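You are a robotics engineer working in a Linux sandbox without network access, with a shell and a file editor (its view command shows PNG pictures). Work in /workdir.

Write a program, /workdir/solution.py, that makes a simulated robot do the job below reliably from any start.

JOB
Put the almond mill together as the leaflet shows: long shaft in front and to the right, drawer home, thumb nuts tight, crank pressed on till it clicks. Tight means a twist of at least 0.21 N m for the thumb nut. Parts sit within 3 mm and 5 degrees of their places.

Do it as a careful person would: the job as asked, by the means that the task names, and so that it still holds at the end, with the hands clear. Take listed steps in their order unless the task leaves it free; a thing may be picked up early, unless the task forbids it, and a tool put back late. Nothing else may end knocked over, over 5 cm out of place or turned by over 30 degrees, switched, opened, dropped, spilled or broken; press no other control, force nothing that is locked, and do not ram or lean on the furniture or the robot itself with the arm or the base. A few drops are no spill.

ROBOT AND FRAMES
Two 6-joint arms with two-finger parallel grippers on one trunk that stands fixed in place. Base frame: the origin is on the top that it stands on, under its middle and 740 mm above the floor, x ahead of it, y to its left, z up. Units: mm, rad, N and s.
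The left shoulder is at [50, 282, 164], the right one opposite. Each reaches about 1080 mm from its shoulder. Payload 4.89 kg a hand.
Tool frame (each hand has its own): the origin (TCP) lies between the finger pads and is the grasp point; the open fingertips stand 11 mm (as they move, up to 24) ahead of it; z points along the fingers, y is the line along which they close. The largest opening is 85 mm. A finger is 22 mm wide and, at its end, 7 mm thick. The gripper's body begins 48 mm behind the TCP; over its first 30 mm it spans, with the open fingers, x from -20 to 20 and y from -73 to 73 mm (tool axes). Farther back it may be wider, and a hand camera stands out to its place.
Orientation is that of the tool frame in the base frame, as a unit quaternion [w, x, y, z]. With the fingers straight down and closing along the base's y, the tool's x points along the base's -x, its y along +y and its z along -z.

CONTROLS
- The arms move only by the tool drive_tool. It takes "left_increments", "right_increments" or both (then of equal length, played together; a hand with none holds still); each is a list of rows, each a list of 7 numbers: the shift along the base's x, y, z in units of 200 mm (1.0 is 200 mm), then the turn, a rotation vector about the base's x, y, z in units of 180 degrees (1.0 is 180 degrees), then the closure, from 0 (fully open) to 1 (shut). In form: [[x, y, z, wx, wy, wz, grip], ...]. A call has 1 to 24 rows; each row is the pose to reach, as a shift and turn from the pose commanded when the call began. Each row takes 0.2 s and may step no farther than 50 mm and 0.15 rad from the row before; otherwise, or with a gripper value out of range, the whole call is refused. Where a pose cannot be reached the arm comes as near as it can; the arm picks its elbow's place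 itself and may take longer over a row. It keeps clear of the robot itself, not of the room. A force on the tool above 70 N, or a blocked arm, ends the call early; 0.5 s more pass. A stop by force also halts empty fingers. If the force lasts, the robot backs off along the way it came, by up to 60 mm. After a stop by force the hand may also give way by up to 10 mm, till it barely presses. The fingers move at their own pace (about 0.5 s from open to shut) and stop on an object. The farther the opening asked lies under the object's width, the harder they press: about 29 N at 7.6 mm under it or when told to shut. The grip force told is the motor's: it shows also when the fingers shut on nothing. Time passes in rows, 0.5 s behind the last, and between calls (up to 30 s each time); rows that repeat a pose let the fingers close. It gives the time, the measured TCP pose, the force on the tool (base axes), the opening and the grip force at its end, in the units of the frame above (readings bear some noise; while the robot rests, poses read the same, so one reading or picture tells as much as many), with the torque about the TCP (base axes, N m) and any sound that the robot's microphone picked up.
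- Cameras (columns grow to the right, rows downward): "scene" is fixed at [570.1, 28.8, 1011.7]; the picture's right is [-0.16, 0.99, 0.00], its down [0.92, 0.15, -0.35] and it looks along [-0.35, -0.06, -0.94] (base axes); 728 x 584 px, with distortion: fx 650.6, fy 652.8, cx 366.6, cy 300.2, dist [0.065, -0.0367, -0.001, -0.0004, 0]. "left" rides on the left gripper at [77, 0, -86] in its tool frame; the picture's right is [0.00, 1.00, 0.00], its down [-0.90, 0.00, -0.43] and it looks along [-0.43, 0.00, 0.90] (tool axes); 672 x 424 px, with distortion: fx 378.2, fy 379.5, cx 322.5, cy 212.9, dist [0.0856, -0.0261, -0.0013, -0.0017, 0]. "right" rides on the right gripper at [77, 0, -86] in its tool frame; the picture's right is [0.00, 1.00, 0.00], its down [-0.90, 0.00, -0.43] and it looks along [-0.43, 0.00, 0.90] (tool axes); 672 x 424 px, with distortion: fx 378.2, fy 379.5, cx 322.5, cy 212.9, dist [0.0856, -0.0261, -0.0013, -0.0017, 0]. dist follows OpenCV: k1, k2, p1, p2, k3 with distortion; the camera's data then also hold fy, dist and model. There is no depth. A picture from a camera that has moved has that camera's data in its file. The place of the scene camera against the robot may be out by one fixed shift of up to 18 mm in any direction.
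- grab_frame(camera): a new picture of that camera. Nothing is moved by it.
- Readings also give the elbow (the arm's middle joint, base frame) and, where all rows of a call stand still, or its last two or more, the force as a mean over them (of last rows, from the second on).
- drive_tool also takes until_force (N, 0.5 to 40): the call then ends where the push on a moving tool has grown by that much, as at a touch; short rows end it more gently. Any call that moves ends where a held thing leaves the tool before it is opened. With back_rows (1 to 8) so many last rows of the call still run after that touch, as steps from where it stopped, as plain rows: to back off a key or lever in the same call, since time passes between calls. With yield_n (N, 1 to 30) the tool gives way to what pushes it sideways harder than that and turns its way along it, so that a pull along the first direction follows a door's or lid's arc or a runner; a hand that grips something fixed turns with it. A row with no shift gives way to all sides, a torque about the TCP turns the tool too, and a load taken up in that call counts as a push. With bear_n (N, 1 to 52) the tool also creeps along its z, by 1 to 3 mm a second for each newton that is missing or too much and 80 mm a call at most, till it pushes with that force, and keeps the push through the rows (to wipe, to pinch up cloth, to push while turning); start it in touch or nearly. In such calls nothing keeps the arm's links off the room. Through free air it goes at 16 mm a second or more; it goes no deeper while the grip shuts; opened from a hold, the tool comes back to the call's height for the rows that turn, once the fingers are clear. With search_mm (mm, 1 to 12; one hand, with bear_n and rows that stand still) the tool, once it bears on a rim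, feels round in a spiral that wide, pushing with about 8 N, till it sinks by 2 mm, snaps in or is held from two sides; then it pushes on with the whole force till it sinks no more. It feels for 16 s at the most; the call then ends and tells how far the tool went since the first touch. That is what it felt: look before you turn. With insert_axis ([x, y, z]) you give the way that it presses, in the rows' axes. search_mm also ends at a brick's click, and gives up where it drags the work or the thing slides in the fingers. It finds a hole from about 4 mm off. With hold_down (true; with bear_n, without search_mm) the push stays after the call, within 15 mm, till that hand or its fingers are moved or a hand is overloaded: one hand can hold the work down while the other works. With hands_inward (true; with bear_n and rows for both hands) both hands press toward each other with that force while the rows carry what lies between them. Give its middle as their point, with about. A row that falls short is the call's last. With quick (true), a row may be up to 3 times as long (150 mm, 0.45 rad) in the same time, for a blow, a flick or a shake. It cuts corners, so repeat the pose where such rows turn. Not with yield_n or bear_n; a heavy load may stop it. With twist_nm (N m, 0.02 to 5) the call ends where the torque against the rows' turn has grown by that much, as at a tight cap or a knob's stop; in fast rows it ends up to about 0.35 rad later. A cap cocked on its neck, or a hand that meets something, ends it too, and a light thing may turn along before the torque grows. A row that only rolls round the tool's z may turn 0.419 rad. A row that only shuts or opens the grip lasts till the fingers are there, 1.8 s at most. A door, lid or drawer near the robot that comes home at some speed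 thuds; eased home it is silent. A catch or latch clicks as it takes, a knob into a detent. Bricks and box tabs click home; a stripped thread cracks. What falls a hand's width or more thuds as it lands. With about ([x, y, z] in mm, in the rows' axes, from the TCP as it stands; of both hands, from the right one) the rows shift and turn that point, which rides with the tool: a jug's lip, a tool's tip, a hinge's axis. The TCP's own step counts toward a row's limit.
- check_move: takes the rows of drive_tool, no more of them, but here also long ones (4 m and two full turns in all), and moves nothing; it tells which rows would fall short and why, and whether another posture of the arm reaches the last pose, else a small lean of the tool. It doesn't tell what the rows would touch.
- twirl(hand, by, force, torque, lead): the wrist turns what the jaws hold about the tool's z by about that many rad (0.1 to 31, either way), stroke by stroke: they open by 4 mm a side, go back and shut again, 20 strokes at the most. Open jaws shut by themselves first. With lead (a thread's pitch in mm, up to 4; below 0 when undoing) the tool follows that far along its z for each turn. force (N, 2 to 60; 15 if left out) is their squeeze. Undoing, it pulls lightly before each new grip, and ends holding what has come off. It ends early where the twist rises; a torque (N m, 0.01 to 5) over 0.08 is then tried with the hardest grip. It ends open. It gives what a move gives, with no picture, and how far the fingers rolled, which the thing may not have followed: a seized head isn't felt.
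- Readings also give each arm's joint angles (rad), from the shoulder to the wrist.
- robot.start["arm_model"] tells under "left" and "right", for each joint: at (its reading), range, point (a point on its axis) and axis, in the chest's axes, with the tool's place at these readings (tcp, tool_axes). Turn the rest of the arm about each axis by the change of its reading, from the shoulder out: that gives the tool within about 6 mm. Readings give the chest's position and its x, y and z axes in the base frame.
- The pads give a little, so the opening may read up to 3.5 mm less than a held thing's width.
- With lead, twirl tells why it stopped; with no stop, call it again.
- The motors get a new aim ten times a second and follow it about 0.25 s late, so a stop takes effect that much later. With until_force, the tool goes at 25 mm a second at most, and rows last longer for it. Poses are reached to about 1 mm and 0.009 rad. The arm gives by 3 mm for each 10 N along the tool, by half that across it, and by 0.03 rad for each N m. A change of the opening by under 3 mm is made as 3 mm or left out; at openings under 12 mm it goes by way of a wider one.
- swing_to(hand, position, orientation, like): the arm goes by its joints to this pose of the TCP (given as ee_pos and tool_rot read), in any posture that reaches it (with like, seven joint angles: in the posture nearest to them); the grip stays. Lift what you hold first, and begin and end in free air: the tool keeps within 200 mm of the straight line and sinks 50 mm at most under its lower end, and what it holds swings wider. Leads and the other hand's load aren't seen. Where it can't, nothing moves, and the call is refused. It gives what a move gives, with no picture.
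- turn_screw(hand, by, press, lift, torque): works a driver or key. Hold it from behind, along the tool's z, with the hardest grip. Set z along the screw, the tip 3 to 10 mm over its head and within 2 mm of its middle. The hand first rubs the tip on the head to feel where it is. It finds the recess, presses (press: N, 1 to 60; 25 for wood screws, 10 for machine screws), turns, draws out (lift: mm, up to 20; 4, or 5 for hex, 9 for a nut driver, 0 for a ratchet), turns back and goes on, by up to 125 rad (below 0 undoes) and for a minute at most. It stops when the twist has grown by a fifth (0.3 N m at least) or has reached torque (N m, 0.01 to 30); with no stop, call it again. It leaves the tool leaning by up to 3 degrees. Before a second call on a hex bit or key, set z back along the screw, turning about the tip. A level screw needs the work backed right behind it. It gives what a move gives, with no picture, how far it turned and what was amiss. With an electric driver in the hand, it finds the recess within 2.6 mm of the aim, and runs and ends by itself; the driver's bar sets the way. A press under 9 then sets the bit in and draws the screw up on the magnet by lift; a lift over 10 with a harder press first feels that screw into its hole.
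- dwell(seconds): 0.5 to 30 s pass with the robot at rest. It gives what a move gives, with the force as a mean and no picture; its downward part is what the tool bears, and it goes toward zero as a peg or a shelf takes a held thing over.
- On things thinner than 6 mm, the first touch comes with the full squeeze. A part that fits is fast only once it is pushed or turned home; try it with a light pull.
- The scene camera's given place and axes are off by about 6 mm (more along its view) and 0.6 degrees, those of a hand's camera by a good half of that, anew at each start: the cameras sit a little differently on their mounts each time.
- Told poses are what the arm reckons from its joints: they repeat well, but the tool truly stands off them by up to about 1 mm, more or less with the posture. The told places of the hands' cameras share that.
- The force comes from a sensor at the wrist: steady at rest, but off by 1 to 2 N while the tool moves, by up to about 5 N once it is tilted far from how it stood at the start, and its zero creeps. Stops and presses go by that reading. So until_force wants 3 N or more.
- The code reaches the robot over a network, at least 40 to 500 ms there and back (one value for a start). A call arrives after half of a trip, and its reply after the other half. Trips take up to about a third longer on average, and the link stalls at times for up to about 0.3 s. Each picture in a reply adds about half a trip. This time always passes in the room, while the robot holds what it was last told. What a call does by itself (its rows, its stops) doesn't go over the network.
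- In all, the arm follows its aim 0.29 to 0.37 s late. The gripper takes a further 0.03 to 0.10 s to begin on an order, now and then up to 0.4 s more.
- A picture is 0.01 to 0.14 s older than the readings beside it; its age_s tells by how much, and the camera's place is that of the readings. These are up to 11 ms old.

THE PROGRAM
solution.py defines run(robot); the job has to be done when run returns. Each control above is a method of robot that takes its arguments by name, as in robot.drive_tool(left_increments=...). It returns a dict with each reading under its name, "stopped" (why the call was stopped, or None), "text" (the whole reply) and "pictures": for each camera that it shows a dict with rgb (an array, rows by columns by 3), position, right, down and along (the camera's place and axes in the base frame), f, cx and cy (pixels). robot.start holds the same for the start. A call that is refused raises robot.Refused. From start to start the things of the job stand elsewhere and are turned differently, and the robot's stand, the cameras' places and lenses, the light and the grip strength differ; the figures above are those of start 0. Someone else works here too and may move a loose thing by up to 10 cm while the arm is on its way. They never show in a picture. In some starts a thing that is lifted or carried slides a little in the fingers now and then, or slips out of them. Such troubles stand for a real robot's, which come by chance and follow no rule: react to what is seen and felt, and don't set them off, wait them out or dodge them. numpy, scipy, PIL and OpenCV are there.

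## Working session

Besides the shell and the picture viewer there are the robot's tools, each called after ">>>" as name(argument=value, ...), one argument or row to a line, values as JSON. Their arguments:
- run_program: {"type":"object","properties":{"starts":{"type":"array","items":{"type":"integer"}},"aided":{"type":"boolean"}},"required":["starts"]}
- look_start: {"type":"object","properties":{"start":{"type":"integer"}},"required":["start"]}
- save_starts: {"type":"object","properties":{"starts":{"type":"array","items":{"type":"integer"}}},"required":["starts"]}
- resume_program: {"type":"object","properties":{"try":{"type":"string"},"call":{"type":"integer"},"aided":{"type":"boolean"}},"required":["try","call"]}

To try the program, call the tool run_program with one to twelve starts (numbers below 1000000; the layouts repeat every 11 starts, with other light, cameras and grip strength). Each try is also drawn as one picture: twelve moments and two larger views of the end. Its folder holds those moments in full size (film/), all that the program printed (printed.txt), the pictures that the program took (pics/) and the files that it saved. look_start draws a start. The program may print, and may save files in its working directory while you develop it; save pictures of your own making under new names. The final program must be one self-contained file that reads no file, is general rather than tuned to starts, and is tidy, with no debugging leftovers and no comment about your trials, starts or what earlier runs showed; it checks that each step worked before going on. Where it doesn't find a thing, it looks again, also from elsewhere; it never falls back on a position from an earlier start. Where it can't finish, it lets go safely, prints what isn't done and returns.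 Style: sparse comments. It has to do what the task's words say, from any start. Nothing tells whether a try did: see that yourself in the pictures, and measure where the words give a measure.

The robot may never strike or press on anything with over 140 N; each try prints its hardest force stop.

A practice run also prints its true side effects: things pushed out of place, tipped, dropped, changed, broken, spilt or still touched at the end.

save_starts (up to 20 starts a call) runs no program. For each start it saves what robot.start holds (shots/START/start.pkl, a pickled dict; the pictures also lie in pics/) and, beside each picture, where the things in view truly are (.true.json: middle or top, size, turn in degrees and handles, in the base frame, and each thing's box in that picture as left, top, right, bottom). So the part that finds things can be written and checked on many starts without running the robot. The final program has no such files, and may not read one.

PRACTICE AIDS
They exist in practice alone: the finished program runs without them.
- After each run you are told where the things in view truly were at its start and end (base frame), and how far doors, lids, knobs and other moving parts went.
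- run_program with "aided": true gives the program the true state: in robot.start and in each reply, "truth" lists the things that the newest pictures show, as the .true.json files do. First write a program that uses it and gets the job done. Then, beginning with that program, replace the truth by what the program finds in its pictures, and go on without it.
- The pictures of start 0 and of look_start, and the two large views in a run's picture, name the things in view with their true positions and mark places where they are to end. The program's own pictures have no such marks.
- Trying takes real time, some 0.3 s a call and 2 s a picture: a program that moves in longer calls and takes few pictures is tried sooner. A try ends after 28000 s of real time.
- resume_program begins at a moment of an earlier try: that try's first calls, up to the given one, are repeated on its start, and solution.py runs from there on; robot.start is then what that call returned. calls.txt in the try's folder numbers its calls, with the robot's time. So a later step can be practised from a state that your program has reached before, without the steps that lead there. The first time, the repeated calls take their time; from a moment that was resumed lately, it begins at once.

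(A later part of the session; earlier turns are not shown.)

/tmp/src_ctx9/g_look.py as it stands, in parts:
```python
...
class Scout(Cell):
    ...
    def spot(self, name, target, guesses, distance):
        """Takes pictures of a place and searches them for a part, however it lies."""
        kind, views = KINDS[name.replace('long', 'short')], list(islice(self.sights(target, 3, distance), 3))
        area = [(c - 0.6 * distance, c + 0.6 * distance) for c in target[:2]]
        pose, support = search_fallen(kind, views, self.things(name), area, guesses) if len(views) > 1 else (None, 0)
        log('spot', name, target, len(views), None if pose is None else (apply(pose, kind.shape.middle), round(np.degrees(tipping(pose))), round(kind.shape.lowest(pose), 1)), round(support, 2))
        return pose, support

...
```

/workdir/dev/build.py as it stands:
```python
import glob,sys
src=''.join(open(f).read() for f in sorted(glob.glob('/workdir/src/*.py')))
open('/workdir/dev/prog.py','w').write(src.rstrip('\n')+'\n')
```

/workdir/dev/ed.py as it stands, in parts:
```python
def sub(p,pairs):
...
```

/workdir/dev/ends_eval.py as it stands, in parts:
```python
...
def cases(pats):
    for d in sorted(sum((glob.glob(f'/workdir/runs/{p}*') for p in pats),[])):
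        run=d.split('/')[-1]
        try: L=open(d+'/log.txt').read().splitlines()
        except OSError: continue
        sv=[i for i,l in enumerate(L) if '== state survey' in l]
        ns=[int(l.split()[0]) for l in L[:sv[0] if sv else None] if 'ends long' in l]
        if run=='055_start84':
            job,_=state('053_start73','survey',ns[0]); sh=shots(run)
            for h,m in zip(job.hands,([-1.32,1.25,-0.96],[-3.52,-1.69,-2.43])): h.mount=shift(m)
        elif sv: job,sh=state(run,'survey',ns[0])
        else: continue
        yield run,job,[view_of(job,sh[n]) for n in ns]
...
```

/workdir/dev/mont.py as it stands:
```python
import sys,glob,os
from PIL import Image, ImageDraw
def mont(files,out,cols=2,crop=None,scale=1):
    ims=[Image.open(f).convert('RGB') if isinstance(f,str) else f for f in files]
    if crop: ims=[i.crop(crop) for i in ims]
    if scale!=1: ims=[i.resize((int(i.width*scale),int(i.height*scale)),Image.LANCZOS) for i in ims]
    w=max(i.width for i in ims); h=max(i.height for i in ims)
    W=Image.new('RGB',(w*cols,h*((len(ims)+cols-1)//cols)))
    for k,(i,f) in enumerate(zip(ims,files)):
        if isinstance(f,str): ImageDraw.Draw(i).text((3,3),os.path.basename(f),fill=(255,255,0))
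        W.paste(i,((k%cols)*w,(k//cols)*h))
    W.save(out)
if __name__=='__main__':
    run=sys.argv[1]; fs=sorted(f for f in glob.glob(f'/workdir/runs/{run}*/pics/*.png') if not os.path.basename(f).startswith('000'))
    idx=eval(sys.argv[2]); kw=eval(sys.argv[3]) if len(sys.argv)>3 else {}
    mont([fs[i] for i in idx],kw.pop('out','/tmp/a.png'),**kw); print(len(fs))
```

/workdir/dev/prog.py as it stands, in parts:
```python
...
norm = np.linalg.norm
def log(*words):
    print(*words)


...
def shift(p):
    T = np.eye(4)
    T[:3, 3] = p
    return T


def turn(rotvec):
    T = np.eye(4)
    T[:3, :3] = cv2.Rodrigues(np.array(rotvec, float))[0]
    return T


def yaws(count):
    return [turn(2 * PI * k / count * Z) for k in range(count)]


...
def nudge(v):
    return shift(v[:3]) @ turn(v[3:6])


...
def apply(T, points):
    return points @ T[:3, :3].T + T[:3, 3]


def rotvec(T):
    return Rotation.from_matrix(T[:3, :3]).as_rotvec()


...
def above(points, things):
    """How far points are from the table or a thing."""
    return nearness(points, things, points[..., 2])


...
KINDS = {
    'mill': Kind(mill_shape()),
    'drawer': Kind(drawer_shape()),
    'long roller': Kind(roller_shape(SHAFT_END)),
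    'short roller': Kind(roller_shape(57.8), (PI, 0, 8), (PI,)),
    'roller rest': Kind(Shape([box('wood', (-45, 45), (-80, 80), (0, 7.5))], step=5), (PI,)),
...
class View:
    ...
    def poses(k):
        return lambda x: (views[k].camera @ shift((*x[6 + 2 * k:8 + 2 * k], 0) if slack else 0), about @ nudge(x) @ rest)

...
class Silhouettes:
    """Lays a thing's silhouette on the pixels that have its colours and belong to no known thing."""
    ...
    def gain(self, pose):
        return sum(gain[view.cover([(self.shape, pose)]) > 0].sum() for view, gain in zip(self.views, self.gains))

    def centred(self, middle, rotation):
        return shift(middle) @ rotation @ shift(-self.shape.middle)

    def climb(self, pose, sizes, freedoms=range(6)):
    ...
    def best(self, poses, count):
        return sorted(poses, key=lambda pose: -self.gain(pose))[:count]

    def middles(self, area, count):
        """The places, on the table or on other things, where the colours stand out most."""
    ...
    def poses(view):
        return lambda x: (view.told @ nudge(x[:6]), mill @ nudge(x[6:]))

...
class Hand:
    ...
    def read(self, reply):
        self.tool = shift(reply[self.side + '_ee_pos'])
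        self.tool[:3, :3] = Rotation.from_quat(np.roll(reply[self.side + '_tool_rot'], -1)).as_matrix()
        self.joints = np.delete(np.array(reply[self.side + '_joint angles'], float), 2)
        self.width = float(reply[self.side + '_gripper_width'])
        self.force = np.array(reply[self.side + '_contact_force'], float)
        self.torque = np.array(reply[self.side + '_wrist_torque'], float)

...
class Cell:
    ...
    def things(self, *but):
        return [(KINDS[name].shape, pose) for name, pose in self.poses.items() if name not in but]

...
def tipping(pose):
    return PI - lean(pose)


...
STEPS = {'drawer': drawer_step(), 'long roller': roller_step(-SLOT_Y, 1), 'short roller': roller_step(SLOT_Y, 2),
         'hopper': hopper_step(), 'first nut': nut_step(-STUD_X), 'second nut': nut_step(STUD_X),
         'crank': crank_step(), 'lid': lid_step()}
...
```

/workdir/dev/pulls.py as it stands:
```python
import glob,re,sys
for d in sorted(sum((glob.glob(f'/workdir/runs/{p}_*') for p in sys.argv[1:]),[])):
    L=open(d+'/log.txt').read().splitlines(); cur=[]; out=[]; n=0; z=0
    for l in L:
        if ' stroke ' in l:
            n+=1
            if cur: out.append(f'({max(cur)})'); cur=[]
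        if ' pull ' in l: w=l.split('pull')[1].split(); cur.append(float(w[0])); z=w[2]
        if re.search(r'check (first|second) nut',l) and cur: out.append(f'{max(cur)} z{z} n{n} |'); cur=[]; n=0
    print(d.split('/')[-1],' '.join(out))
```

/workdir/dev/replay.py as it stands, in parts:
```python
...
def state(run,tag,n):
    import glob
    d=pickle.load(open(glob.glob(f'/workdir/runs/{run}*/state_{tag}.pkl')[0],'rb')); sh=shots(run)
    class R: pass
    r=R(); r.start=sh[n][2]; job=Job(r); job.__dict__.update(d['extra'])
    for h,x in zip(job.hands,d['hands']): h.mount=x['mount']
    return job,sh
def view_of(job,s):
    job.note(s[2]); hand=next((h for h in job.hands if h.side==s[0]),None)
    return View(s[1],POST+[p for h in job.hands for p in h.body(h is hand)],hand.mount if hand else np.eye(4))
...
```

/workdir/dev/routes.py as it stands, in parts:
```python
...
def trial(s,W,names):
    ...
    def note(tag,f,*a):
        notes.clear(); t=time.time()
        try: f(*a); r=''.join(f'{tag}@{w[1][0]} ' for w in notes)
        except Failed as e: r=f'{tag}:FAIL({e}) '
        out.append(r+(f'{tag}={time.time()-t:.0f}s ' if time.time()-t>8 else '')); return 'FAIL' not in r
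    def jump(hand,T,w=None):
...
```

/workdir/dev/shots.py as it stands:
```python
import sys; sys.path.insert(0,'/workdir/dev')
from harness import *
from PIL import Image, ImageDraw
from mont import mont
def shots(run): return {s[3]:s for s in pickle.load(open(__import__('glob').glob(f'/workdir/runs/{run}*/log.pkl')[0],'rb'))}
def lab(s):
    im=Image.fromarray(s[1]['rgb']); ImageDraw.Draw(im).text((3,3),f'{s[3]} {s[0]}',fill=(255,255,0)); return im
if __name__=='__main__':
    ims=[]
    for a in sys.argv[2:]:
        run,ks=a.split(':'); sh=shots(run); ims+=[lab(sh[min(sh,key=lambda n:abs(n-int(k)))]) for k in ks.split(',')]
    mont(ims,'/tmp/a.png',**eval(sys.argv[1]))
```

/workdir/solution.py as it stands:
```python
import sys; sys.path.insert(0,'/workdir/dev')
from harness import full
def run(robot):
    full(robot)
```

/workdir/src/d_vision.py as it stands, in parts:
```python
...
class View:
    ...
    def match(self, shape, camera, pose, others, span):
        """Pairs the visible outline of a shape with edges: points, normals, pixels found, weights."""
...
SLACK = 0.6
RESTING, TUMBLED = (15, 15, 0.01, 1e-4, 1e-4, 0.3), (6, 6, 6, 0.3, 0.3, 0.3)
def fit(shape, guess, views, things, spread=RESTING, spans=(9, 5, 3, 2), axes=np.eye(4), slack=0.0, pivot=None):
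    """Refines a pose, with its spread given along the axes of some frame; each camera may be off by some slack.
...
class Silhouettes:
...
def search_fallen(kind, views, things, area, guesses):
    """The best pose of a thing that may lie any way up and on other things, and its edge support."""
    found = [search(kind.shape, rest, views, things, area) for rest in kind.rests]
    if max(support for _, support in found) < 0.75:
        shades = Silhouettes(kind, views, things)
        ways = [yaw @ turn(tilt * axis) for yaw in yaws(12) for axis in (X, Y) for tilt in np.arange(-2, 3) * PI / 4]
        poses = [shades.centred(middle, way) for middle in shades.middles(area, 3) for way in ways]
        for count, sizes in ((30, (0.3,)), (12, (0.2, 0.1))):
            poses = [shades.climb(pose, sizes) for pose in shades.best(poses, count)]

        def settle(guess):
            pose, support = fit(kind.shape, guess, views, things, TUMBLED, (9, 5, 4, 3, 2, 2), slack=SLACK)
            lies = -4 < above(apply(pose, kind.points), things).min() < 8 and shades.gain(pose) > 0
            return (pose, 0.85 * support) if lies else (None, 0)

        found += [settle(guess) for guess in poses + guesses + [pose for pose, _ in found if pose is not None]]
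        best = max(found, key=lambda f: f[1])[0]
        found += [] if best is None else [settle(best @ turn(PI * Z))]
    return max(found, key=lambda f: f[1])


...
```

```bash
cd /workdir && cp dev/solution_safe.py solution.py; grep -n "plan hopper" -A34 runs/056_start98/log.txt | cut -c1-180 | head -40; for s in 89 90 91 97; do echo == $s; grep "PRINT Trying" -B4 -A4 runs/056_start$s/log.txt | cut -c1-150; done; python3 dev/pulls.py 056
```

```text
69: 137 plan hopper left [ 330. -310.  330.] room 5.0 lean 0 0
70- 140 glance hopper 70.3 [0.57 1.01 0.15] 0.1 0.76
71- 144 glance hopper 55.9 [ 0.13 -0.25 -0.02] 0.0 0.72
72- 148   held [1.42 0.8  5.98] [-0.27 -0.22 -0.17] 0.72 0.63
73- 148   mill [ 0.86 -0.07  0.12] 0.68
74- 150   held [ 0.4  -0.06  0.17] [ 0.12 -0.04  0.05] 0.63 0.72
75- 150   mill [1.09 0.34 0.08] 0.7
76- 153   [153] drive_tool stopped: stopped in row 2 (left hand): it sank and bears again, or is held from two sides; the commanded pose is now the measured one
77- 153   [153] extra {'the left tool went since the first touch': [1.7, -2.2, 0.0]}
78- 153 seat hopper short 6.8 [1.24 1.34 6.78] [-0.1 -0.1 -2. ]
79- 155   held [-0.18  0.31  5.6 ] [-0.44 -0.79  0.46] 0.72 0.72
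80- 155   mill [ 0.84 -0.05  0.04] 0.64
81- 156   [156] drive_tool stopped: stopped in row 1 (left hand): the held thing left the tool; the commanded pose is now the measured one
82- 156 PRINT Trying again: the hopper slipped out of the hand.
83- 162 spot hopper [215.78   9.05 132.45] 3 (array([217.76,  70.86,  69.05]), 83, 24.2) 0.21
84- 169 spot hopper [217.76  70.86  69.05] 3 (array([272.97,  81.52,  27.9 ]), 0, 0.0) 0.1
85- 175 spot hopper [214.39   9.36 139.99] 3 (array([231.9 ,  60.38, 105.21]), 91, 23.2) 0.32
86- 182 spot hopper [231.9   60.38 105.21] 3 (array([239.34, -48.71,  94.59]), 93, 9.5) 0.24
87- 189 spot hopper [230. 110.  20.] 3 (array([174.84, -47.18, 129.93]), 77, 39.5) 0.1
88- 198 spot hopper [ 230. -110.   20.] 3 (array([212.65,  70.43, 131.89]), 123, 75.6) 0.08
89- 206 spot hopper [ 60. 110.  20.] 3 (array([-80.42, 152.72,  27.9 ]), 0, -0.0) 0.15
90- 215 spot hopper [  60. -110.   20.] 3 (array([ -81.8 , -189.97,   27.9 ]), 0, -0.0) 0.17
91- 223 spot hopper [400. 110.  20.] 3 None 0
92- 231 spot hopper [ 400. -110.   20.] 3 None 0
93- 239 spot hopper [230. 300.  20.] 3 None 0
94- 247 spot hopper [ 230. -300.   20.] 3 None 0
95- 255 spot hopper [ 60. 300.  20.] 3 (array([-80.55, 240.42,  27.9 ]), 0, -0.0) 0.17
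96- 261 spot hopper [400. 300.  20.] 3 (array([531.39, 355.35, 127.24]), 105, 74.6) 0.35
97- 268 spot hopper [531.39 355.35 127.24] 3 (array([674.71, 368.65,  27.9 ]), 0, -0.0) 0.22
98- 275 spot hopper [  60. -300.   20.] 3 (array([ -81.77, -186.98,   27.9 ]), 0, -0.0) 0.21
99- 282 spot hopper [ -81.77 -186.98   27.9 ] 3 (array([ -83.23, -117.83,   27.9 ]), 0, -0.0) 0.17
100- 289 spot hopper [ 400. -300.   20.] 3 (array([ 490.83, -127.55,   27.9 ]), 0, -0.0) 0.15
101- 289 Traceback (most recent call last):
102-  File "/workdir/dev/prog.py", line 1952, in run
103-    job.install(name)
== 89
 246 == state first_nut call 246 t 535.8
 246 plan second nut right [330. 310. 330.] room 5.0 lean 0 0
 250 glance second nut 41.2 [ 1.65  0.41 -0.69] 0.0 0.72
 254 glance second nut 0.0 [0.33 3.62 0.08] 0.0 0.0
 254 PRINT Trying again: the fingers missed the second nut.
 262 spot second nut [ -2.35 -76.58   7.61] 3 (array([  14.48, -176.35,    8.3 ]), 0, 0.0) 0.68
 269 spot second nut [  14.48 -176.35    8.3 ] 3 (array([  14.84, -175.27,    8.87]), 3, 0.2) 0.65
 269 plan second nut right [330. 310. 330.] room 5.0 lean 12 15
 273 glance second nut 42.0 [-1.53  0.41  0.92] 0.6 0.76
== 90
 262 check first nut [ 0.44 -0.36 -0.98] [-4.47 -0.65  0.  ] 0.81
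 262 == state first_nut call 262 t 631.7
 262 plan second nut right [330. 310. 330.] room 5.0 lean 30 30
 267 glance second nut 42.1 [-1.35  0.12  0.01] 0.0 0.02
 267 PRINT Trying again: the second nut is not where it was.
 273 spot second nut [171.43 -89.37   8.3 ] 3 (array([ 112.5 , -118.85,    8.3 ]), 0, -0.0) 0.7
 280 spot second nut [ 112.5  -118.85    8.3 ] 3 (array([ 112.72, -118.95,    8.3 ]), 0, -0.0) 0.77
 280 plan second nut right [330. 310. 330.] room 5.0 lean 0 0
 282 glance second nut 42.1 [-0.08  1.24  1.22] 0.0 0.8
== 91
 124 check hopper [ 0.15 -0.2   0.97] [ 0.04 -0.03 -0.23] 0.8
 124 == state hopper call 124 t 328.8
 124 plan first nut left [ 330. -310.  330.] room 5.0 lean 0 0
 128 glance first nut 41.6 [0. 0. 0.] 0.0 0.0
 128 PRINT Trying again: the first nut is not where it was.
 135 spot first nut [301.23  83.7    8.3 ] 3 (array([261.63, 134.56,   8.3 ]), 0, -0.0) 0.72
 135 plan first nut left [ 330. -310.  330.] room 5.0 lean 0 0
 137 glance first nut 41.6 [ 0.63  0.2  -0.8 ] 0.0 0.73
 141 glance first nut 28.0 [2.16 0.5  0.11] 0.0 0.7
== 97
 156 == state hopper call 156 t 391.7
 156 plan first nut right [330. 310. 330.] room 5.0 lean 15 15
 160 glance first nut 41.6 [-0.46  0.24 -0.11] 0.0 0.72
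 164 glance first nut 0.0 [5.6  1.53 0.15] 0.0 0.0
 164 PRINT Trying again: the fingers missed the first nut.
 171 spot first nut [ 187.22 -132.39    8.19] 3 (array([ 273.99, -144.01,    8.3 ]), 0, -0.0) 0.71
 177 spot first nut [ 273.99 -144.01    8.3 ] 3 (array([ 273.68, -143.89,    8.3 ]), 0, 0.0) 0.76
 177 plan first nut right [330. 310. 330.] room 5.0 lean 0 0
 181 glance first nut 41.2 [ 0.38 -0.29 -0.12] 0.0 0.58
056_start89 0.36 z-0.0 n20 | 0.33 z0.0 n20 |
056_start90 0.28 z-0.0 n20 | 0.35 z-0.01 n20 |
056_start91 0.28 z0.0 n20 | 0.26 z-0.01 n20 |
056_start92 0.31 z-0.0 n20 | 0.32 z-0.0 n20 |
056_start93 0.3 z0.02 n20 | 0.3 z-0.01 n20 |
056_start94 0.34 z0.0 n20 | 0.33 z0.0 n20 |
056_start95 0.33 z-0.01 n20 | 0.38 z-0.01 n20 |
056_start96 0.33 z0.01 n20 | 0.33 z-0.0 n20 |
056_start97 0.34 z0.01 n20 | 0.34 z0.01 n20 |
056_start98 
056_start99 0.33 z-0.0 n20 | 0.33 z0.0 n20 |
```

```bash
cd /workdir && python3 dev/shots.py "dict(cols=3,scale=0.7)" 056_start98:155,158,160,162,171,175 && cat > /tmp/h98.py <<'EOF'
import sys; sys.path.insert(0,'/workdir/dev')
from replay import *
import time
job,sh=state('056_start98','short_roller',162)
ns=[n for n in sorted(sh) if 156<n<=162]; print(ns)
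views=[view_of(job,sh[n]) for n in ns]
kind=KINDS['hopper']; things=job.things('hopper'); home=job.poses['mill']@STEPS['hopper'].home
S=Silhouettes(kind,views,things); print('gain',S.gain(home))
rng=np.random.default_rng(0)
for d in [(0,0,0),(0,0,5),(0,0,10),(0,0,15),(0,0,-10),(0,0,-20),(5,0,0),(10,0,0),(0,5,0),(0,10,0),(0,15,0)]:
  for a in (0,0.15):
    g=home@nudge(np.r_[d,0,0,a])
    p,s=fit(kind.shape,g,views,things,TUMBLED,(9,5,4,3,2,2),slack=SLACK)
    p2,s2=fit(kind.shape,g,views,things,TUMBLED,(20,14,9,5,4,3,2,2),slack=SLACK)
    print(d,a,np.round(gap(p,home),2),round(s,2),'| wide',np.round(gap(p2,home),2),round(s2,2))
EOF
OMP_NUM_THREADS=1 timeout 500 python3 /tmp/h98.py
```

```text
[158, 160, 162]
gain 17493.812
(0, 0, 0) 0 [2.58 0.01] 0.68 | wide [2.59 0.01] 0.68
(0, 0, 0) 0.15 [2.08 0.12] 0.23 | wide [2.35 0.01] 0.52
(0, 0, 5) 0 [2.62 0.01] 0.69 | wide [2.62 0.01] 0.69
(0, 0, 5) 0.15 [0.99 0.12] 0.23 | wide [2.49 0.  ] 0.59
(0, 0, 10) 0 [2.66 0.01] 0.69 | wide [2.66 0.01] 0.69
(0, 0, 10) 0.15 [7.07 0.14] 0.21 | wide [2.46 0.01] 0.52
(0, 0, 15) 0 [2.75 0.01] 0.7 | wide [2.71 0.01] 0.69
(0, 0, 15) 0.15 [10.19  0.11] 0.24 | wide [2.55 0.  ] 0.6
(0, 0, -10) 0 [2.51 0.01] 0.68 | wide [2.51 0.01] 0.68
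(0, 0, -10) 0.15 [6.35 0.12] 0.24 | wide [2.17 0.01] 0.51
(0, 0, -20) 0 [13.73  0.03] 0.45 | wide [2.44 0.01] 0.68
(0, 0, -20) 0.15 [19.19  0.15] 0.23 | wide [1.8  0.03] 0.45
(5, 0, 0) 0 [2.58 0.01] 0.68 | wide [2.58 0.01] 0.69
(5, 0, 0) 0.15 [3.15 0.09] 0.26 | wide [2.4  0.01] 0.54
(10, 0, 0) 0 [2.58 0.01] 0.69 | wide [2.58 0.01] 0.68
(10, 0, 0) 0.15 [2.16 0.12] 0.2 | wide [2.16 0.02] 0.48
(0, 5, 0) 0 [2.59 0.01] 0.68 | wide [2.59 0.01] 0.69
(0, 5, 0) 0.15 [6.87 0.12] 0.28 | wide [2.34 0.01] 0.52
(0, 10, 0) 0 [2.95 0.07] 0.58 | wide [2.6  0.01] 0.68
(0, 10, 0) 0.15 [7.78 0.13] 0.23 | wide [2.63 0.01] 0.63
(0, 15, 0) 0 [14.29  0.03] 0.34 | wide [2.61 0.01] 0.68
(0, 15, 0) 0.15 [10.27  0.13] 0.25 | wide [2.62 0.  ] 0.56
```

View /tmp/a.png

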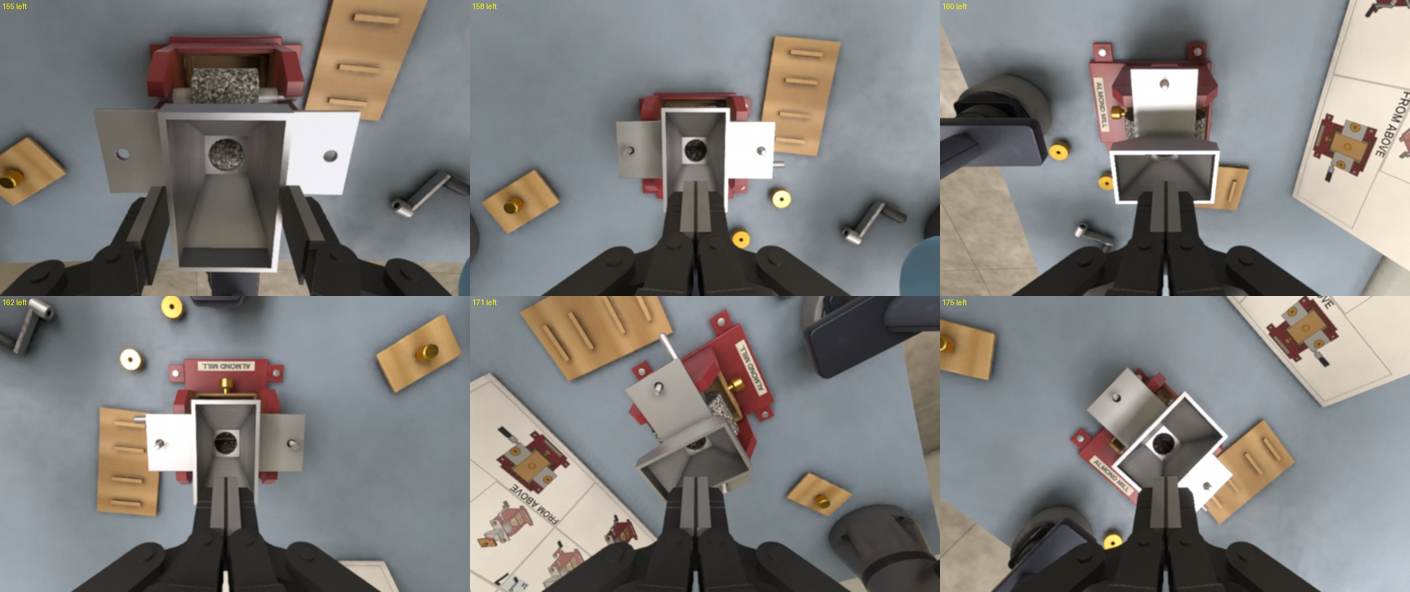

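```bash
cd /workdir && cat > /tmp/h98b.py <<'EOF'
import sys; sys.path.insert(0,'/workdir/dev')
from replay import *
import time
job,sh=state('056_start98','short_roller',162)
kind=KINDS['hopper']; things=job.things('hopper'); home=job.poses['mill']@STEPS['hopper'].home
for ns in ([158,160,162],[171,173,175]):
    views=[view_of(job,sh[n]) for n in ns]
    S=Silhouettes(kind,views,things); print('gain',S.gain(home),'middle',apply(home,kind.shape.middle),kind.shape.radius)
    area=[(c-162,c+162) for c in (215,9)]
    mids=S.middles(area,6); print(mids)
    ways = [yaw @ turn(tilt * axis) for yaw in yaws(12) for axis in (X, Y) for tilt in np.arange(-2, 3) * PI / 4]
    poses=[S.centred(m,w) for m in mids[:3] for w in ways]
    for count, sizes in ((30, (0.3,)), (12, (0.2, 0.1))):
        poses = [S.climb(pose, sizes) for pose in S.best(poses, count)]
    for p in S.best(poses,5): print(round(S.gain(p)),apply(p,kind.shape.middle).round(),round(np.degrees(tipping(p))),round(above(apply(p,kind.points),things).min(),1))
    ims=[Image.fromarray((127+127*g).astype(np.uint8)).convert('RGB') for g in S.gains]
    if ns[0]==158: all_=ims
    else: all_+=ims
mont(all_,'/tmp/a.png',cols=3,scale=0.6)
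EOF
OMP_NUM_THREADS=1 timeout 500 python3 /tmp/h98b.py
```

```text
gain 17493.812 middle [214.39   9.36 152.59] 96.90010319911944
[[ 208.04   60.18   96.9 ]
 [ 227.42  -36.72  116.28]
 [ 130.52   21.42   19.38]
 [ 363.08 -153.     19.38]]
8934 [218. -42. 126.] 101 -4.8
8934 [218. -42. 126.] 101 -4.8
7759 [218.  65.  78.] 87 -5.3
7759 [218.  65.  78.] 87 -5.3
7757 [203.  60.  78.] 88 -3.9
gain 20682.523 middle [214.39   9.36 152.59] 96.90010319911944
[[227.42  60.18  96.9 ]
 [227.42 -36.72  58.14]
 [130.52   2.04  19.38]]
10551 [218.  60.  97.] 92 -2.6
10551 [218.  60.  97.] 92 -2.6
10284 [218.  60.  92.] 90 -2.2
10284 [218.  60.  92.] 90 -2.2
10104 [218.  60.  92.] 94 -4.8
```

View /tmp/a.png

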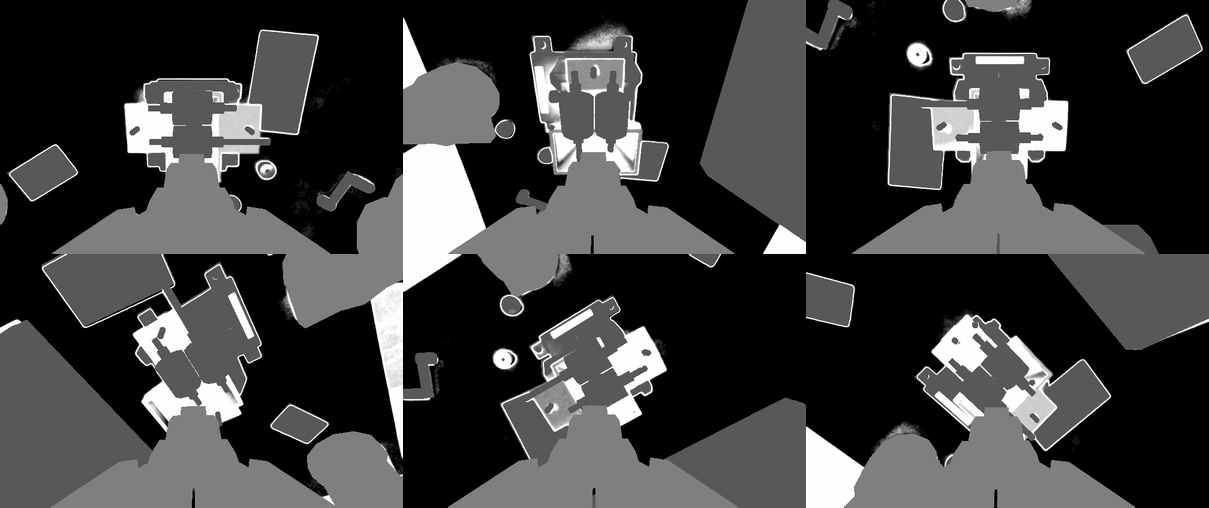

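```bash
cd /workdir && python3 - <<'EOF'
import sys; sys.path.insert(0,'dev')
from ed import sub
sub('d_vision.py',[
('''        poses = [shades.centred(middle, way) for middle in shades.middles(area, 3) for way in ways]
''','''        middles = [*shades.middles(area, 3), *(apply(guess, kind.shape.middle) for guess in guesses)]
        poses = [shades.centred(middle, way) for middle in middles for way in ways]
'''),
('''        def settle(guess):
            pose, support = fit(kind.shape, guess, views, things, TUMBLED, (9, 5, 4, 3, 2, 2), slack=SLACK)
''','''        def settle(guess, *wide):
            pose, support = fit(kind.shape, guess, views, things, TUMBLED, (*wide, 9, 5, 4, 3, 2, 2), slack=SLACK)
'''),
('''        best = max(found, key=lambda f: f[1])[0]
''','''        found += [settle(guess, 20, 14) for guess in guesses]
        best = max(found, key=lambda f: f[1])[0]
'''),
])
sub('g_look.py',[
('''        """Takes pictures of a place and searches them for a part, however it lies."""
''','''        """Takes pictures of a place and searches them for a part, however it lies; it may have fallen into its seat."""
'''),
('''        pose, support = search_fallen(''','''        seat = self.poses['mill'] @ STEPS[name].seats[0]
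        guesses = guesses + [seat] * bool(norm(seat[:3, 3] - target) < 0.6 * distance)
        pose, support = search_fallen('''),
])
EOF
python3 dev/build.py
cat > dev/spot_eval.py <<'EOF'
import sys; sys.path.insert(0,'/workdir/dev')
from replay import *
import glob,re,time
part=int(sys.argv[1]); k=0
for d in sorted(sum((glob.glob(f'/workdir/runs/{p}*') for p in sys.argv[2:]),[]),reverse=True):
    run=d.split('/')[-1]; L=open(d+'/log.txt').read().splitlines(); tag=None; prev=''
    for l in L:
        if '== state' in l: tag=l.split()[3]
        m=re.match(r'\s*(\d+) spot (.*?) \[(.*?)\] (\d) (.*)',l)
        if m and tag and ('Trying' in prev):
            k+=1
            if k%2==part:
                n,name,target=int(m[1]),m[2],np.array(m[3].split(),float)
                job,sh=state(run,tag,n); views=[view_of(job,sh[i]) for i in [i for i in sorted(sh) if i<=n][-3:]]
                seat=job.poses['mill']@STEPS[name].seats[0]; kind=KINDS[name.replace('long','short')]
                g=[shift(target)@turn(rotvec(job.poses[name]))@shift(-kind.shape.middle)]+[seat]*bool(norm(seat[:3,3]-target)<162)
                t=time.time(); p,s=search_fallen(kind,views,job.things(name),[(c-162,c+162) for c in target[:2]],g)
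                print(run,name,len(g),'old',re.sub(r'\s+',' ',m[5]).replace('array',''),'new',None if p is None else (apply(p,kind.shape.middle).round(),round(np.degrees(tipping(p)))),round(s,2),f'{time.time()-t:.0f}s',flush=True)
        if 'extra' not in l: prev=l
EOF
(OMP_NUM_THREADS=1 timeout 550 python3 dev/spot_eval.py 0 056 055 053 047 > /tmp/e1.txt 2>&1 &); OMP_NUM_THREADS=1 timeout 550 python3 dev/spot_eval.py 1 056 055 053 047 > /tmp/e2.txt 2>&1; sleep 15; cat /tmp/e1.txt /tmp/e2.txt | sed 's/array//'
```

```text
056_start98 drawer 1 old (([112.34, 164.55, 20.7 ]), 0, 0.0) 0.72 new (([112., 165.,  21.]), 0) 0.71 10s
056_start97 first nut 1 old (([ 273.99, -144.01, 8.3 ]), 0, -0.0) 0.71 new (([ 274., -144.,    8.]), 0) 0.71 7s
056_start96 first nut 2 old (([137.55, -98.73, 8.3 ]), 0, -0.0) 0.68 new (([138., -99.,   8.]), 0) 0.67 8s
056_start94 crank 1 old (([ 64.89, -244.7 , 9. ]), 0, -0.0) 0.83 new (([  65., -245.,    9.]), 0) 0.83 1s
056_start92 second nut 1 old (([ 37.83, -124.34, 8.3 ]), 0, 0.0) 0.85 new (([  38., -124.,    8.]), 0) 0.85 2s
056_start90 second nut 2 old (([ 112.5 , -118.85, 8.3 ]), 0, -0.0) 0.7 new (([ 113., -119.,    8.]), 0) 0.71 10s
055_start87 first nut 1 old (([ 43.05, -96.36, 9.56]), 36, -1.1) 0.66 new (([ 42., -98.,   8.]), 0) 0.59 10s
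055_start86 crank 1 old (([ 40.06, -191.08, 9. ]), 0, -0.0) 0.82 new (([  40., -191.,    9.]), 0) 0.81 2s
055_start83 crank 1 old (([ 64.94, -245.28, 9. ]), 0, -0.0) 0.81 new (([  65., -245.,    9.]), 0) 0.81 2s
055_start82 hopper 1 old (([312.1 , 216.89, 27.9 ]), 0, 0.0) 0.86 new (([312., 217.,  28.]), 0) 0.86 1s
055_start82 first nut 1 old None 0 new None 0 6s
055_start78 hopper 1 old (([291. , 161.1 , 28.86]), 0, 0.9) 0.69 new (([291., 161.,  29.]), 0) 0.69 9s
053_start75 second nut 1 old (([ 160.84, -213.65, 8.3 ]), 0, -0.0) 0.64 new (([ 161., -214.,    8.]), 0) 0.65 6s
053_start74 drawer 2 old (([ 25.2 , 168.35, 20.7 ]), 0, -0.0) 0.77 new (([ 25., 168.,  21.]), 0) 0.77 1s
053_start74 crank 1 old (([ 152.45, -177.27, 9. ]), 180, -0.0) 0.82 new (([ 152., -177.,    9.]), 180) 0.82 2s
053_start72 crank 1 old (([ 64.86, -245.27, 9. ]), 0, -0.0) 0.84 new (([  65., -245.,    9.]), 0) 0.84 2s
047_start33 drawer 2 old (([238.59, -95.57, 20.7 ]), 0, -0.0) 0.74 new (([239., -96.,  21.]), 0) 0.74 10s
047_start33 second nut 2 old (([ 20.46, 110.75, 8.3 ]), 180, 0.0) 0.71 new (([ 20., 111.,   8.]), 180) 0.72 13s
047_start33 lid 1 old (([ 263.84, -156.51, 17. ]), 0, 0.0) 0.87 new (([ 264., -157.,   17.]), 0) 0.87 1s
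047_start32 hopper 2 old (([345.12, 231.97, 27.9 ]), 0, -0.0) 0.87 new (([345., 232.,  28.]), 0) 0.87 1s
047_start32 second nut 1 old (([ 81.72, -142.6 , 8.3 ]), 0, 0.0) 0.73 new (([  82., -143.,    8.]), 0) 0.74 8s
047_start30 drawer 1 old (([164.44, 184.68, 20.7 ]), 0, -0.0) 0.73 new (([164., 185.,  21.]), 0) 0.73 8s
047_start30 first nut 1 old (([ 46.3 , -288.91, 15.1 ]), 77, 1.4) 0.39 new (([  46., -287.,   17.]), 77) 0.33 9s
047_start30 first nut 1 old (([ 40.67, -299. , 13.6 ]), 90, -0.0) 0.84 new (([  41., -299.,   14.]), 90) 0.84 2s
047_start30 first nut 1 old (([ 40.59, -298.96, 13.6 ]), 90, -0.0) 0.72 new (([  41., -299.,   14.]), 90) 0.71 10s
047_start30 first nut 1 old (([ 40.65, -298.92, 13.6 ]), 90, -0.0) 0.69 new (([  41., -299.,   14.]), 90) 0.7 9s
047_start30 first nut 1 old (([ 40.53, -299.09, 13.6 ]), 90, 0.0) 0.78 new (([  41., -299.,   14.]), 90) 0.77 2s
047_start30 first nut 1 old (([ 40.52, -298.97, 13.6 ]), 90, 0.0) 0.77 new (([  41., -299.,   14.]), 90) 0.76 2s
047_start28 first nut 2 old (([201.08, 96.08, 140.01]), 79, 126.7) 0.47 new (([206.,  98., 141.]), 3) 0.59 10s
047_start28 first nut 2 old (([206.78, 100.44, 139.81]), 51, 128.1) 0.48 new (([205.,  98., 140.]), 2) 0.53 8s
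047_start28 first nut 2 old (([204.74, 95.02, 138.86]), 5, 129.9) 0.62 new (([205.,  95., 139.]), 5) 0.61 6s
047_start28 first nut 2 old (([203.51, 95.13, 139.95]), 11, 130.5) 0.57 new (([204.,  95., 139.]), 9) 0.56 6s
047_start28 first nut 2 old (([203.18, 95.41, 138.56]), 11, 129.1) 0.54 new (([203.,  95., 138.]), 10) 0.52 8s
047_start28 first nut 2 old (([203.66, 95.72, 137.24]), 9, 128.0) 0.55 new (([204.,  96., 139.]), 12) 0.55 5s
047_start25 hopper 1 old (([ 21.93, -245.56, 27.9 ]), 0, -0.0) 0.86 new (([  22., -246.,   28.]), 0) 0.86 1s
047_start25 first nut 2 old (([190.52, -84.5 , 10.72]), 42, -0.0) 0.88 new (([191., -85.,  11.]), 42) 0.88 2s
047_start25 lid 1 old (([ 241.64, -166.95, 17. ]), 0, 0.0) 0.85 new (([ 242., -167.,   17.]), 0) 0.84 0s
047_start23 drawer 2 old (([157.98, 11.16, 49.37]), 90, 8.4) 0.6 new (([138.,  16.,  49.]), 90) 0.6 9s
047_start23 drawer 2 old (([139.06, 16.26, 48.61]), 90, 7.7) 0.71 new (([139.,  16.,  49.]), 90) 0.71 10s
047_start23 drawer 2 old (([139.16, 16.14, 48.57]), 90, 7.6) 0.71 new (([139.,  16.,  49.]), 90) 0.71 7s
047_start23 drawer 2 old (([138.52, 15.57, 50.77]), 89, 9.5) 0.62 new (([139.,  16.,  51.]), 89) 0.62 8s
047_start23 drawer 2 old (([138.74, 16.15, 49.98]), 90, 9.1) 0.66 new (([139.,  16.,  50.]), 90) 0.65 7s
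056_start99 first nut 2 old (([334.91, 10.69, 8.3 ]), 180, 0.0) 0.71 new (([335.,  11.,   8.]), 180) 0.71 11s
056_start98 hopper 2 old (([217.76, 70.86, 69.05]), 83, 24.2) 0.21 new (([216.,   9., 155.]), 0) 0.58 16s
056_start96 hopper 2 old (([269.02, 128.12, 27.9 ]), 0, 0.0) 0.76 new (([269., 128.,  28.]), 0) 0.76 1s
056_start96 lid 1 old (([132.31, 236.77, 17. ]), 0, 0.0) 0.76 new (([132., 237.,  17.]), 0) 0.76 1s
056_start94 crank 1 old (([ 64.96, -244.73, 9. ]), 0, -0.0) 0.85 new (([  65., -245.,    9.]), 0) 0.85 2s
056_start91 first nut 1 old (([261.63, 134.56, 8.3 ]), 0, -0.0) 0.72 new (([262., 135.,   8.]), 0) 0.72 8s
056_start89 second nut 1 old (([ 14.48, -176.35, 8.3 ]), 0, 0.0) 0.68 new (([  15., -176.,    8.]), 0) 0.68 10s
055_start86 drawer 1 old (([ 99.3 , 191.96, 20.7 ]), 0, 0.0) 0.76 new (([ 99., 192.,  21.]), 0) 0.76 2s
055_start83 drawer 1 old (([ 32.85, 126.4 , 20.7 ]), 0, -0.0) 0.81 new (([ 33., 126.,  21.]), 0) 0.8 1s
055_start83 crank 1 old (([ 65.04, -245.3 , 9. ]), 0, -0.0) 0.82 new (([  65., -245.,    9.]), 0) 0.81 2s
055_start82 first nut 1 old (([ 16.25, -176.48, 8.3 ]), 0, 0.0) 0.71 new (([  16., -177.,    8.]), 0) 0.71 9s
055_start81 first nut 1 old (([ 39.78, -121.7 , 8.3 ]), 0, -0.0) 0.69 new (([  40., -122.,    8.]), 0) 0.7 9s
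053_start76 drawer 2 old (([119.27, 174.95, 27.38]), 10, 0.0) 0.67 new (([119., 175.,  27.]), 9) 0.66 11s
053_start75 crank 2 old (([ 72.45, -171.37, 9. ]), 0, -0.0) 0.8 new (([  72., -171.,    9.]), 0) 0.8 2s
053_start74 hopper 1 old (([272.62, 240.31, 27.9 ]), 0, 0.0) 0.88 new (([273., 240.,  28.]), 0) 0.88 1s
053_start72 crank 1 old (([ 64.95, -245.27, 9. ]), 0, -0.0) 0.82 new (([  65., -245.,    9.]), 0) 0.82 2s
053_start70 second nut 2 old (([ 73.98, -98.17, 8.3 ]), 0, -0.0) 0.89 new (([ 74., -98.,   8.]), 0) 0.88 3s
047_start33 hopper 1 old (([ 33.85, -141.67, 27.9 ]), 0, 0.0) 0.87 new (([  34., -142.,   28.]), 0) 0.87 1s
047_start33 lid 1 old (([ 250.45, -249. , 17. ]), 0, -0.0) 0.83 new (([ 250., -249.,   17.]), 0) 0.83 1s
047_start32 long roller 1 old (([ 146.1 , -118.45, 20.96]), 167, -0.7) 0.74 new (([ 146., -118.,   21.]), 67) 0.74 9s
047_start32 first nut 1 old (([ 84.01, -57.47, 8.3 ]), 0, -0.0) 0.79 new (([ 84., -57.,   8.]), 0) 0.79 3s
047_start32 crank 2 old (([ 92.54, -170.19, 9. ]), 0, -0.0) 0.88 new (([  93., -170.,    9.]), 0) 0.88 2s
047_start30 hopper 1 old (([276.6 , 161.52, 27.9 ]), 0, -0.0) 0.88 new (([277., 162.,  28.]), 0) 0.88 1s
047_start30 first nut 1 old (([ 40.74, -299.13, 13.6 ]), 90, -0.0) 0.78 new (([  41., -299.,   14.]), 90) 0.77 2s
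047_start30 first nut 1 old (([ 40.38, -298.84, 13.6 ]), 90, -0.0) 0.77 new (([  40., -299.,   14.]), 90) 0.77 3s
047_start30 first nut 1 old (([ 40.69, -298.92, 13.6 ]), 90, 0.0) 0.71 new (([  41., -299.,   14.]), 90) 0.71 11s
047_start30 first nut 1 old (([ 40.67, -299.1 , 13.6 ]), 90, -0.0) 0.76 new (([  41., -299.,   14.]), 90) 0.75 10s
047_start30 first nut 1 old (([ 40.62, -299.05, 13.6 ]), 90, -0.0) 0.79 new (([  41., -299.,   14.]), 90) 0.79 3s
047_start28 short roller 2 old (([248.55, 69.66, 96.18]), 88, 61.8) 0.54 new (([249.,  70.,  96.]), 42) 0.55 13s
047_start28 first nut 1 old None 0 new None 0 5s
047_start28 first nut 2 old (([207.27, 100.81, 145.47]), 94, 131.3) 0.47 new (([205.,  97., 140.]), 4) 0.54 7s
047_start28 first nut 2 old (([204.77, 96.84, 139.97]), 4, 131.2) 0.49 new (([208., 101., 145.]), 92) 0.49 5s
047_start28 first nut 2 old (([204.74, 96.65, 140.29]), 5, 131.5) 0.53 new (([205.,  97., 140.]), 4) 0.54 5s
047_start28 first nut 2 old (([204.73, 96.96, 140.41]), 5, 131.6) 0.49 new (([205.,  97., 140.]), 4) 0.52 5s
047_start25 short roller 1 old (([145.86, 225.19, 29.95]), 23, 8.0) 0.7 new (([147., 225.,  31.]), 20) 0.48 6s
047_start25 first nut 2 old (([188.97, -77.94, 8.3 ]), 0, -0.0) 0.82 new (([189., -78.,   8.]), 0) 0.83 2s
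047_start25 crank 1 old (([295.02, 242.47, 9. ]), 0, 0.0) 0.77 new (([295., 242.,   9.]), 0) 0.77 1s
047_start23 drawer 2 old (([139.26, 16.05, 51.35]), 90, 10.5) 0.65 new (([212.,  12.,  35.]), 3) 0.28 8s
047_start23 drawer 2 old (([138.54, 15.63, 49.02]), 90, 7.9) 0.62 new (([139.,  16.,  49.]), 90) 0.62 9s
047_start23 drawer 2 old (([138.92, 16.25, 48.72]), 90, 7.4) 0.65 new (([139.,  16.,  49.]), 90) 0.66 10s
047_start23 drawer 2 old (([138.72, 16.12, 49.01]), 90, 8.0) 0.59 new (([139.,  16.,  49.]), 90) 0.59 10s
047_start23 drawer 2 old (([138.83, 16.19, 50.21]), 90, 9.2) 0.61 new (([159.,  11.,  50.]), 90) 0.63 7s
047_start23 drawer 2 old (([138.9 , 16.38, 51.35]), 90, 9.9) 0.64 new (([139.,  16.,  51.]), 90) 0.64 9s
```

```bash
cd /workdir && python3 dev/build.py && python3 dev/final.py /tmp/final.py && wc /tmp/final.py && cat dev/final.py && cat dev/driver_plain.py
```

```text
1935 lines, longest 135
 1934 12307 94906 /tmp/final.py
"""builds the clean solution from src (without log calls) -> given path"""
import ast,glob,sys,re
src=''.join(open(f).read() for f in sorted(glob.glob('/workdir/src/*.py')))
tree=ast.parse(src); kill=set()
for n in ast.walk(tree):
    if isinstance(n,ast.Expr) and isinstance(n.value,ast.Call) and getattr(n.value.func,'id','')=='log': kill|=set(range(n.lineno,n.end_lineno+1))
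    if isinstance(n,ast.FunctionDef) and n.name=='log': kill|=set(range(n.lineno,n.end_lineno+3))
out='\n'.join(l for i,l in enumerate(src.split('\n'),1) if i not in kill).rstrip('\n')+'\n'
tree=ast.parse(out)
assert not re.search(r'(?<![.\w])log\(',out)
# unused names
defined={}
for n in tree.body:
    if isinstance(n,(ast.FunctionDef,ast.ClassDef)):
        defined[n.name]=n.lineno
        if isinstance(n,ast.ClassDef):
            for m in n.body:
                if isinstance(m,ast.FunctionDef): defined[m.name]=m.lineno
    elif isinstance(n,ast.Assign):
        for t in ast.walk(n.targets[0]):
            if isinstance(t,ast.Name): defined[t.id]=n.lineno
    elif isinstance(n,(ast.Import,ast.ImportFrom)):
        for a in n.names: defined[a.asname or a.name]=n.lineno
for k,l in defined.items():
    if len(re.findall(r'\b'+re.escape(k)+r'\b',out))<2 and k not in('run',): print('unused',k,l)
for f in ast.walk(tree):
    if isinstance(f,ast.FunctionDef):
        st={x.id for x in ast.walk(f) if isinstance(x,ast.Name) and isinstance(x.ctx,ast.Store)}|{a.arg for a in f.args.args}
        ld={x.id for x in ast.walk(f) if isinstance(x,ast.Name) and isinstance(x.ctx,ast.Load)}
        u=st-ld-{'_','self','cls'}
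        if u: print('unused local',f.name,u)
print(len(out.split('\n')),'lines, longest',max(map(len,out.split('\n'))))
open(sys.argv[1],'w').write(out)
import sys; sys.path.insert(0,'/workdir/dev')
from harness import full
def run(robot):
    full(robot)
```

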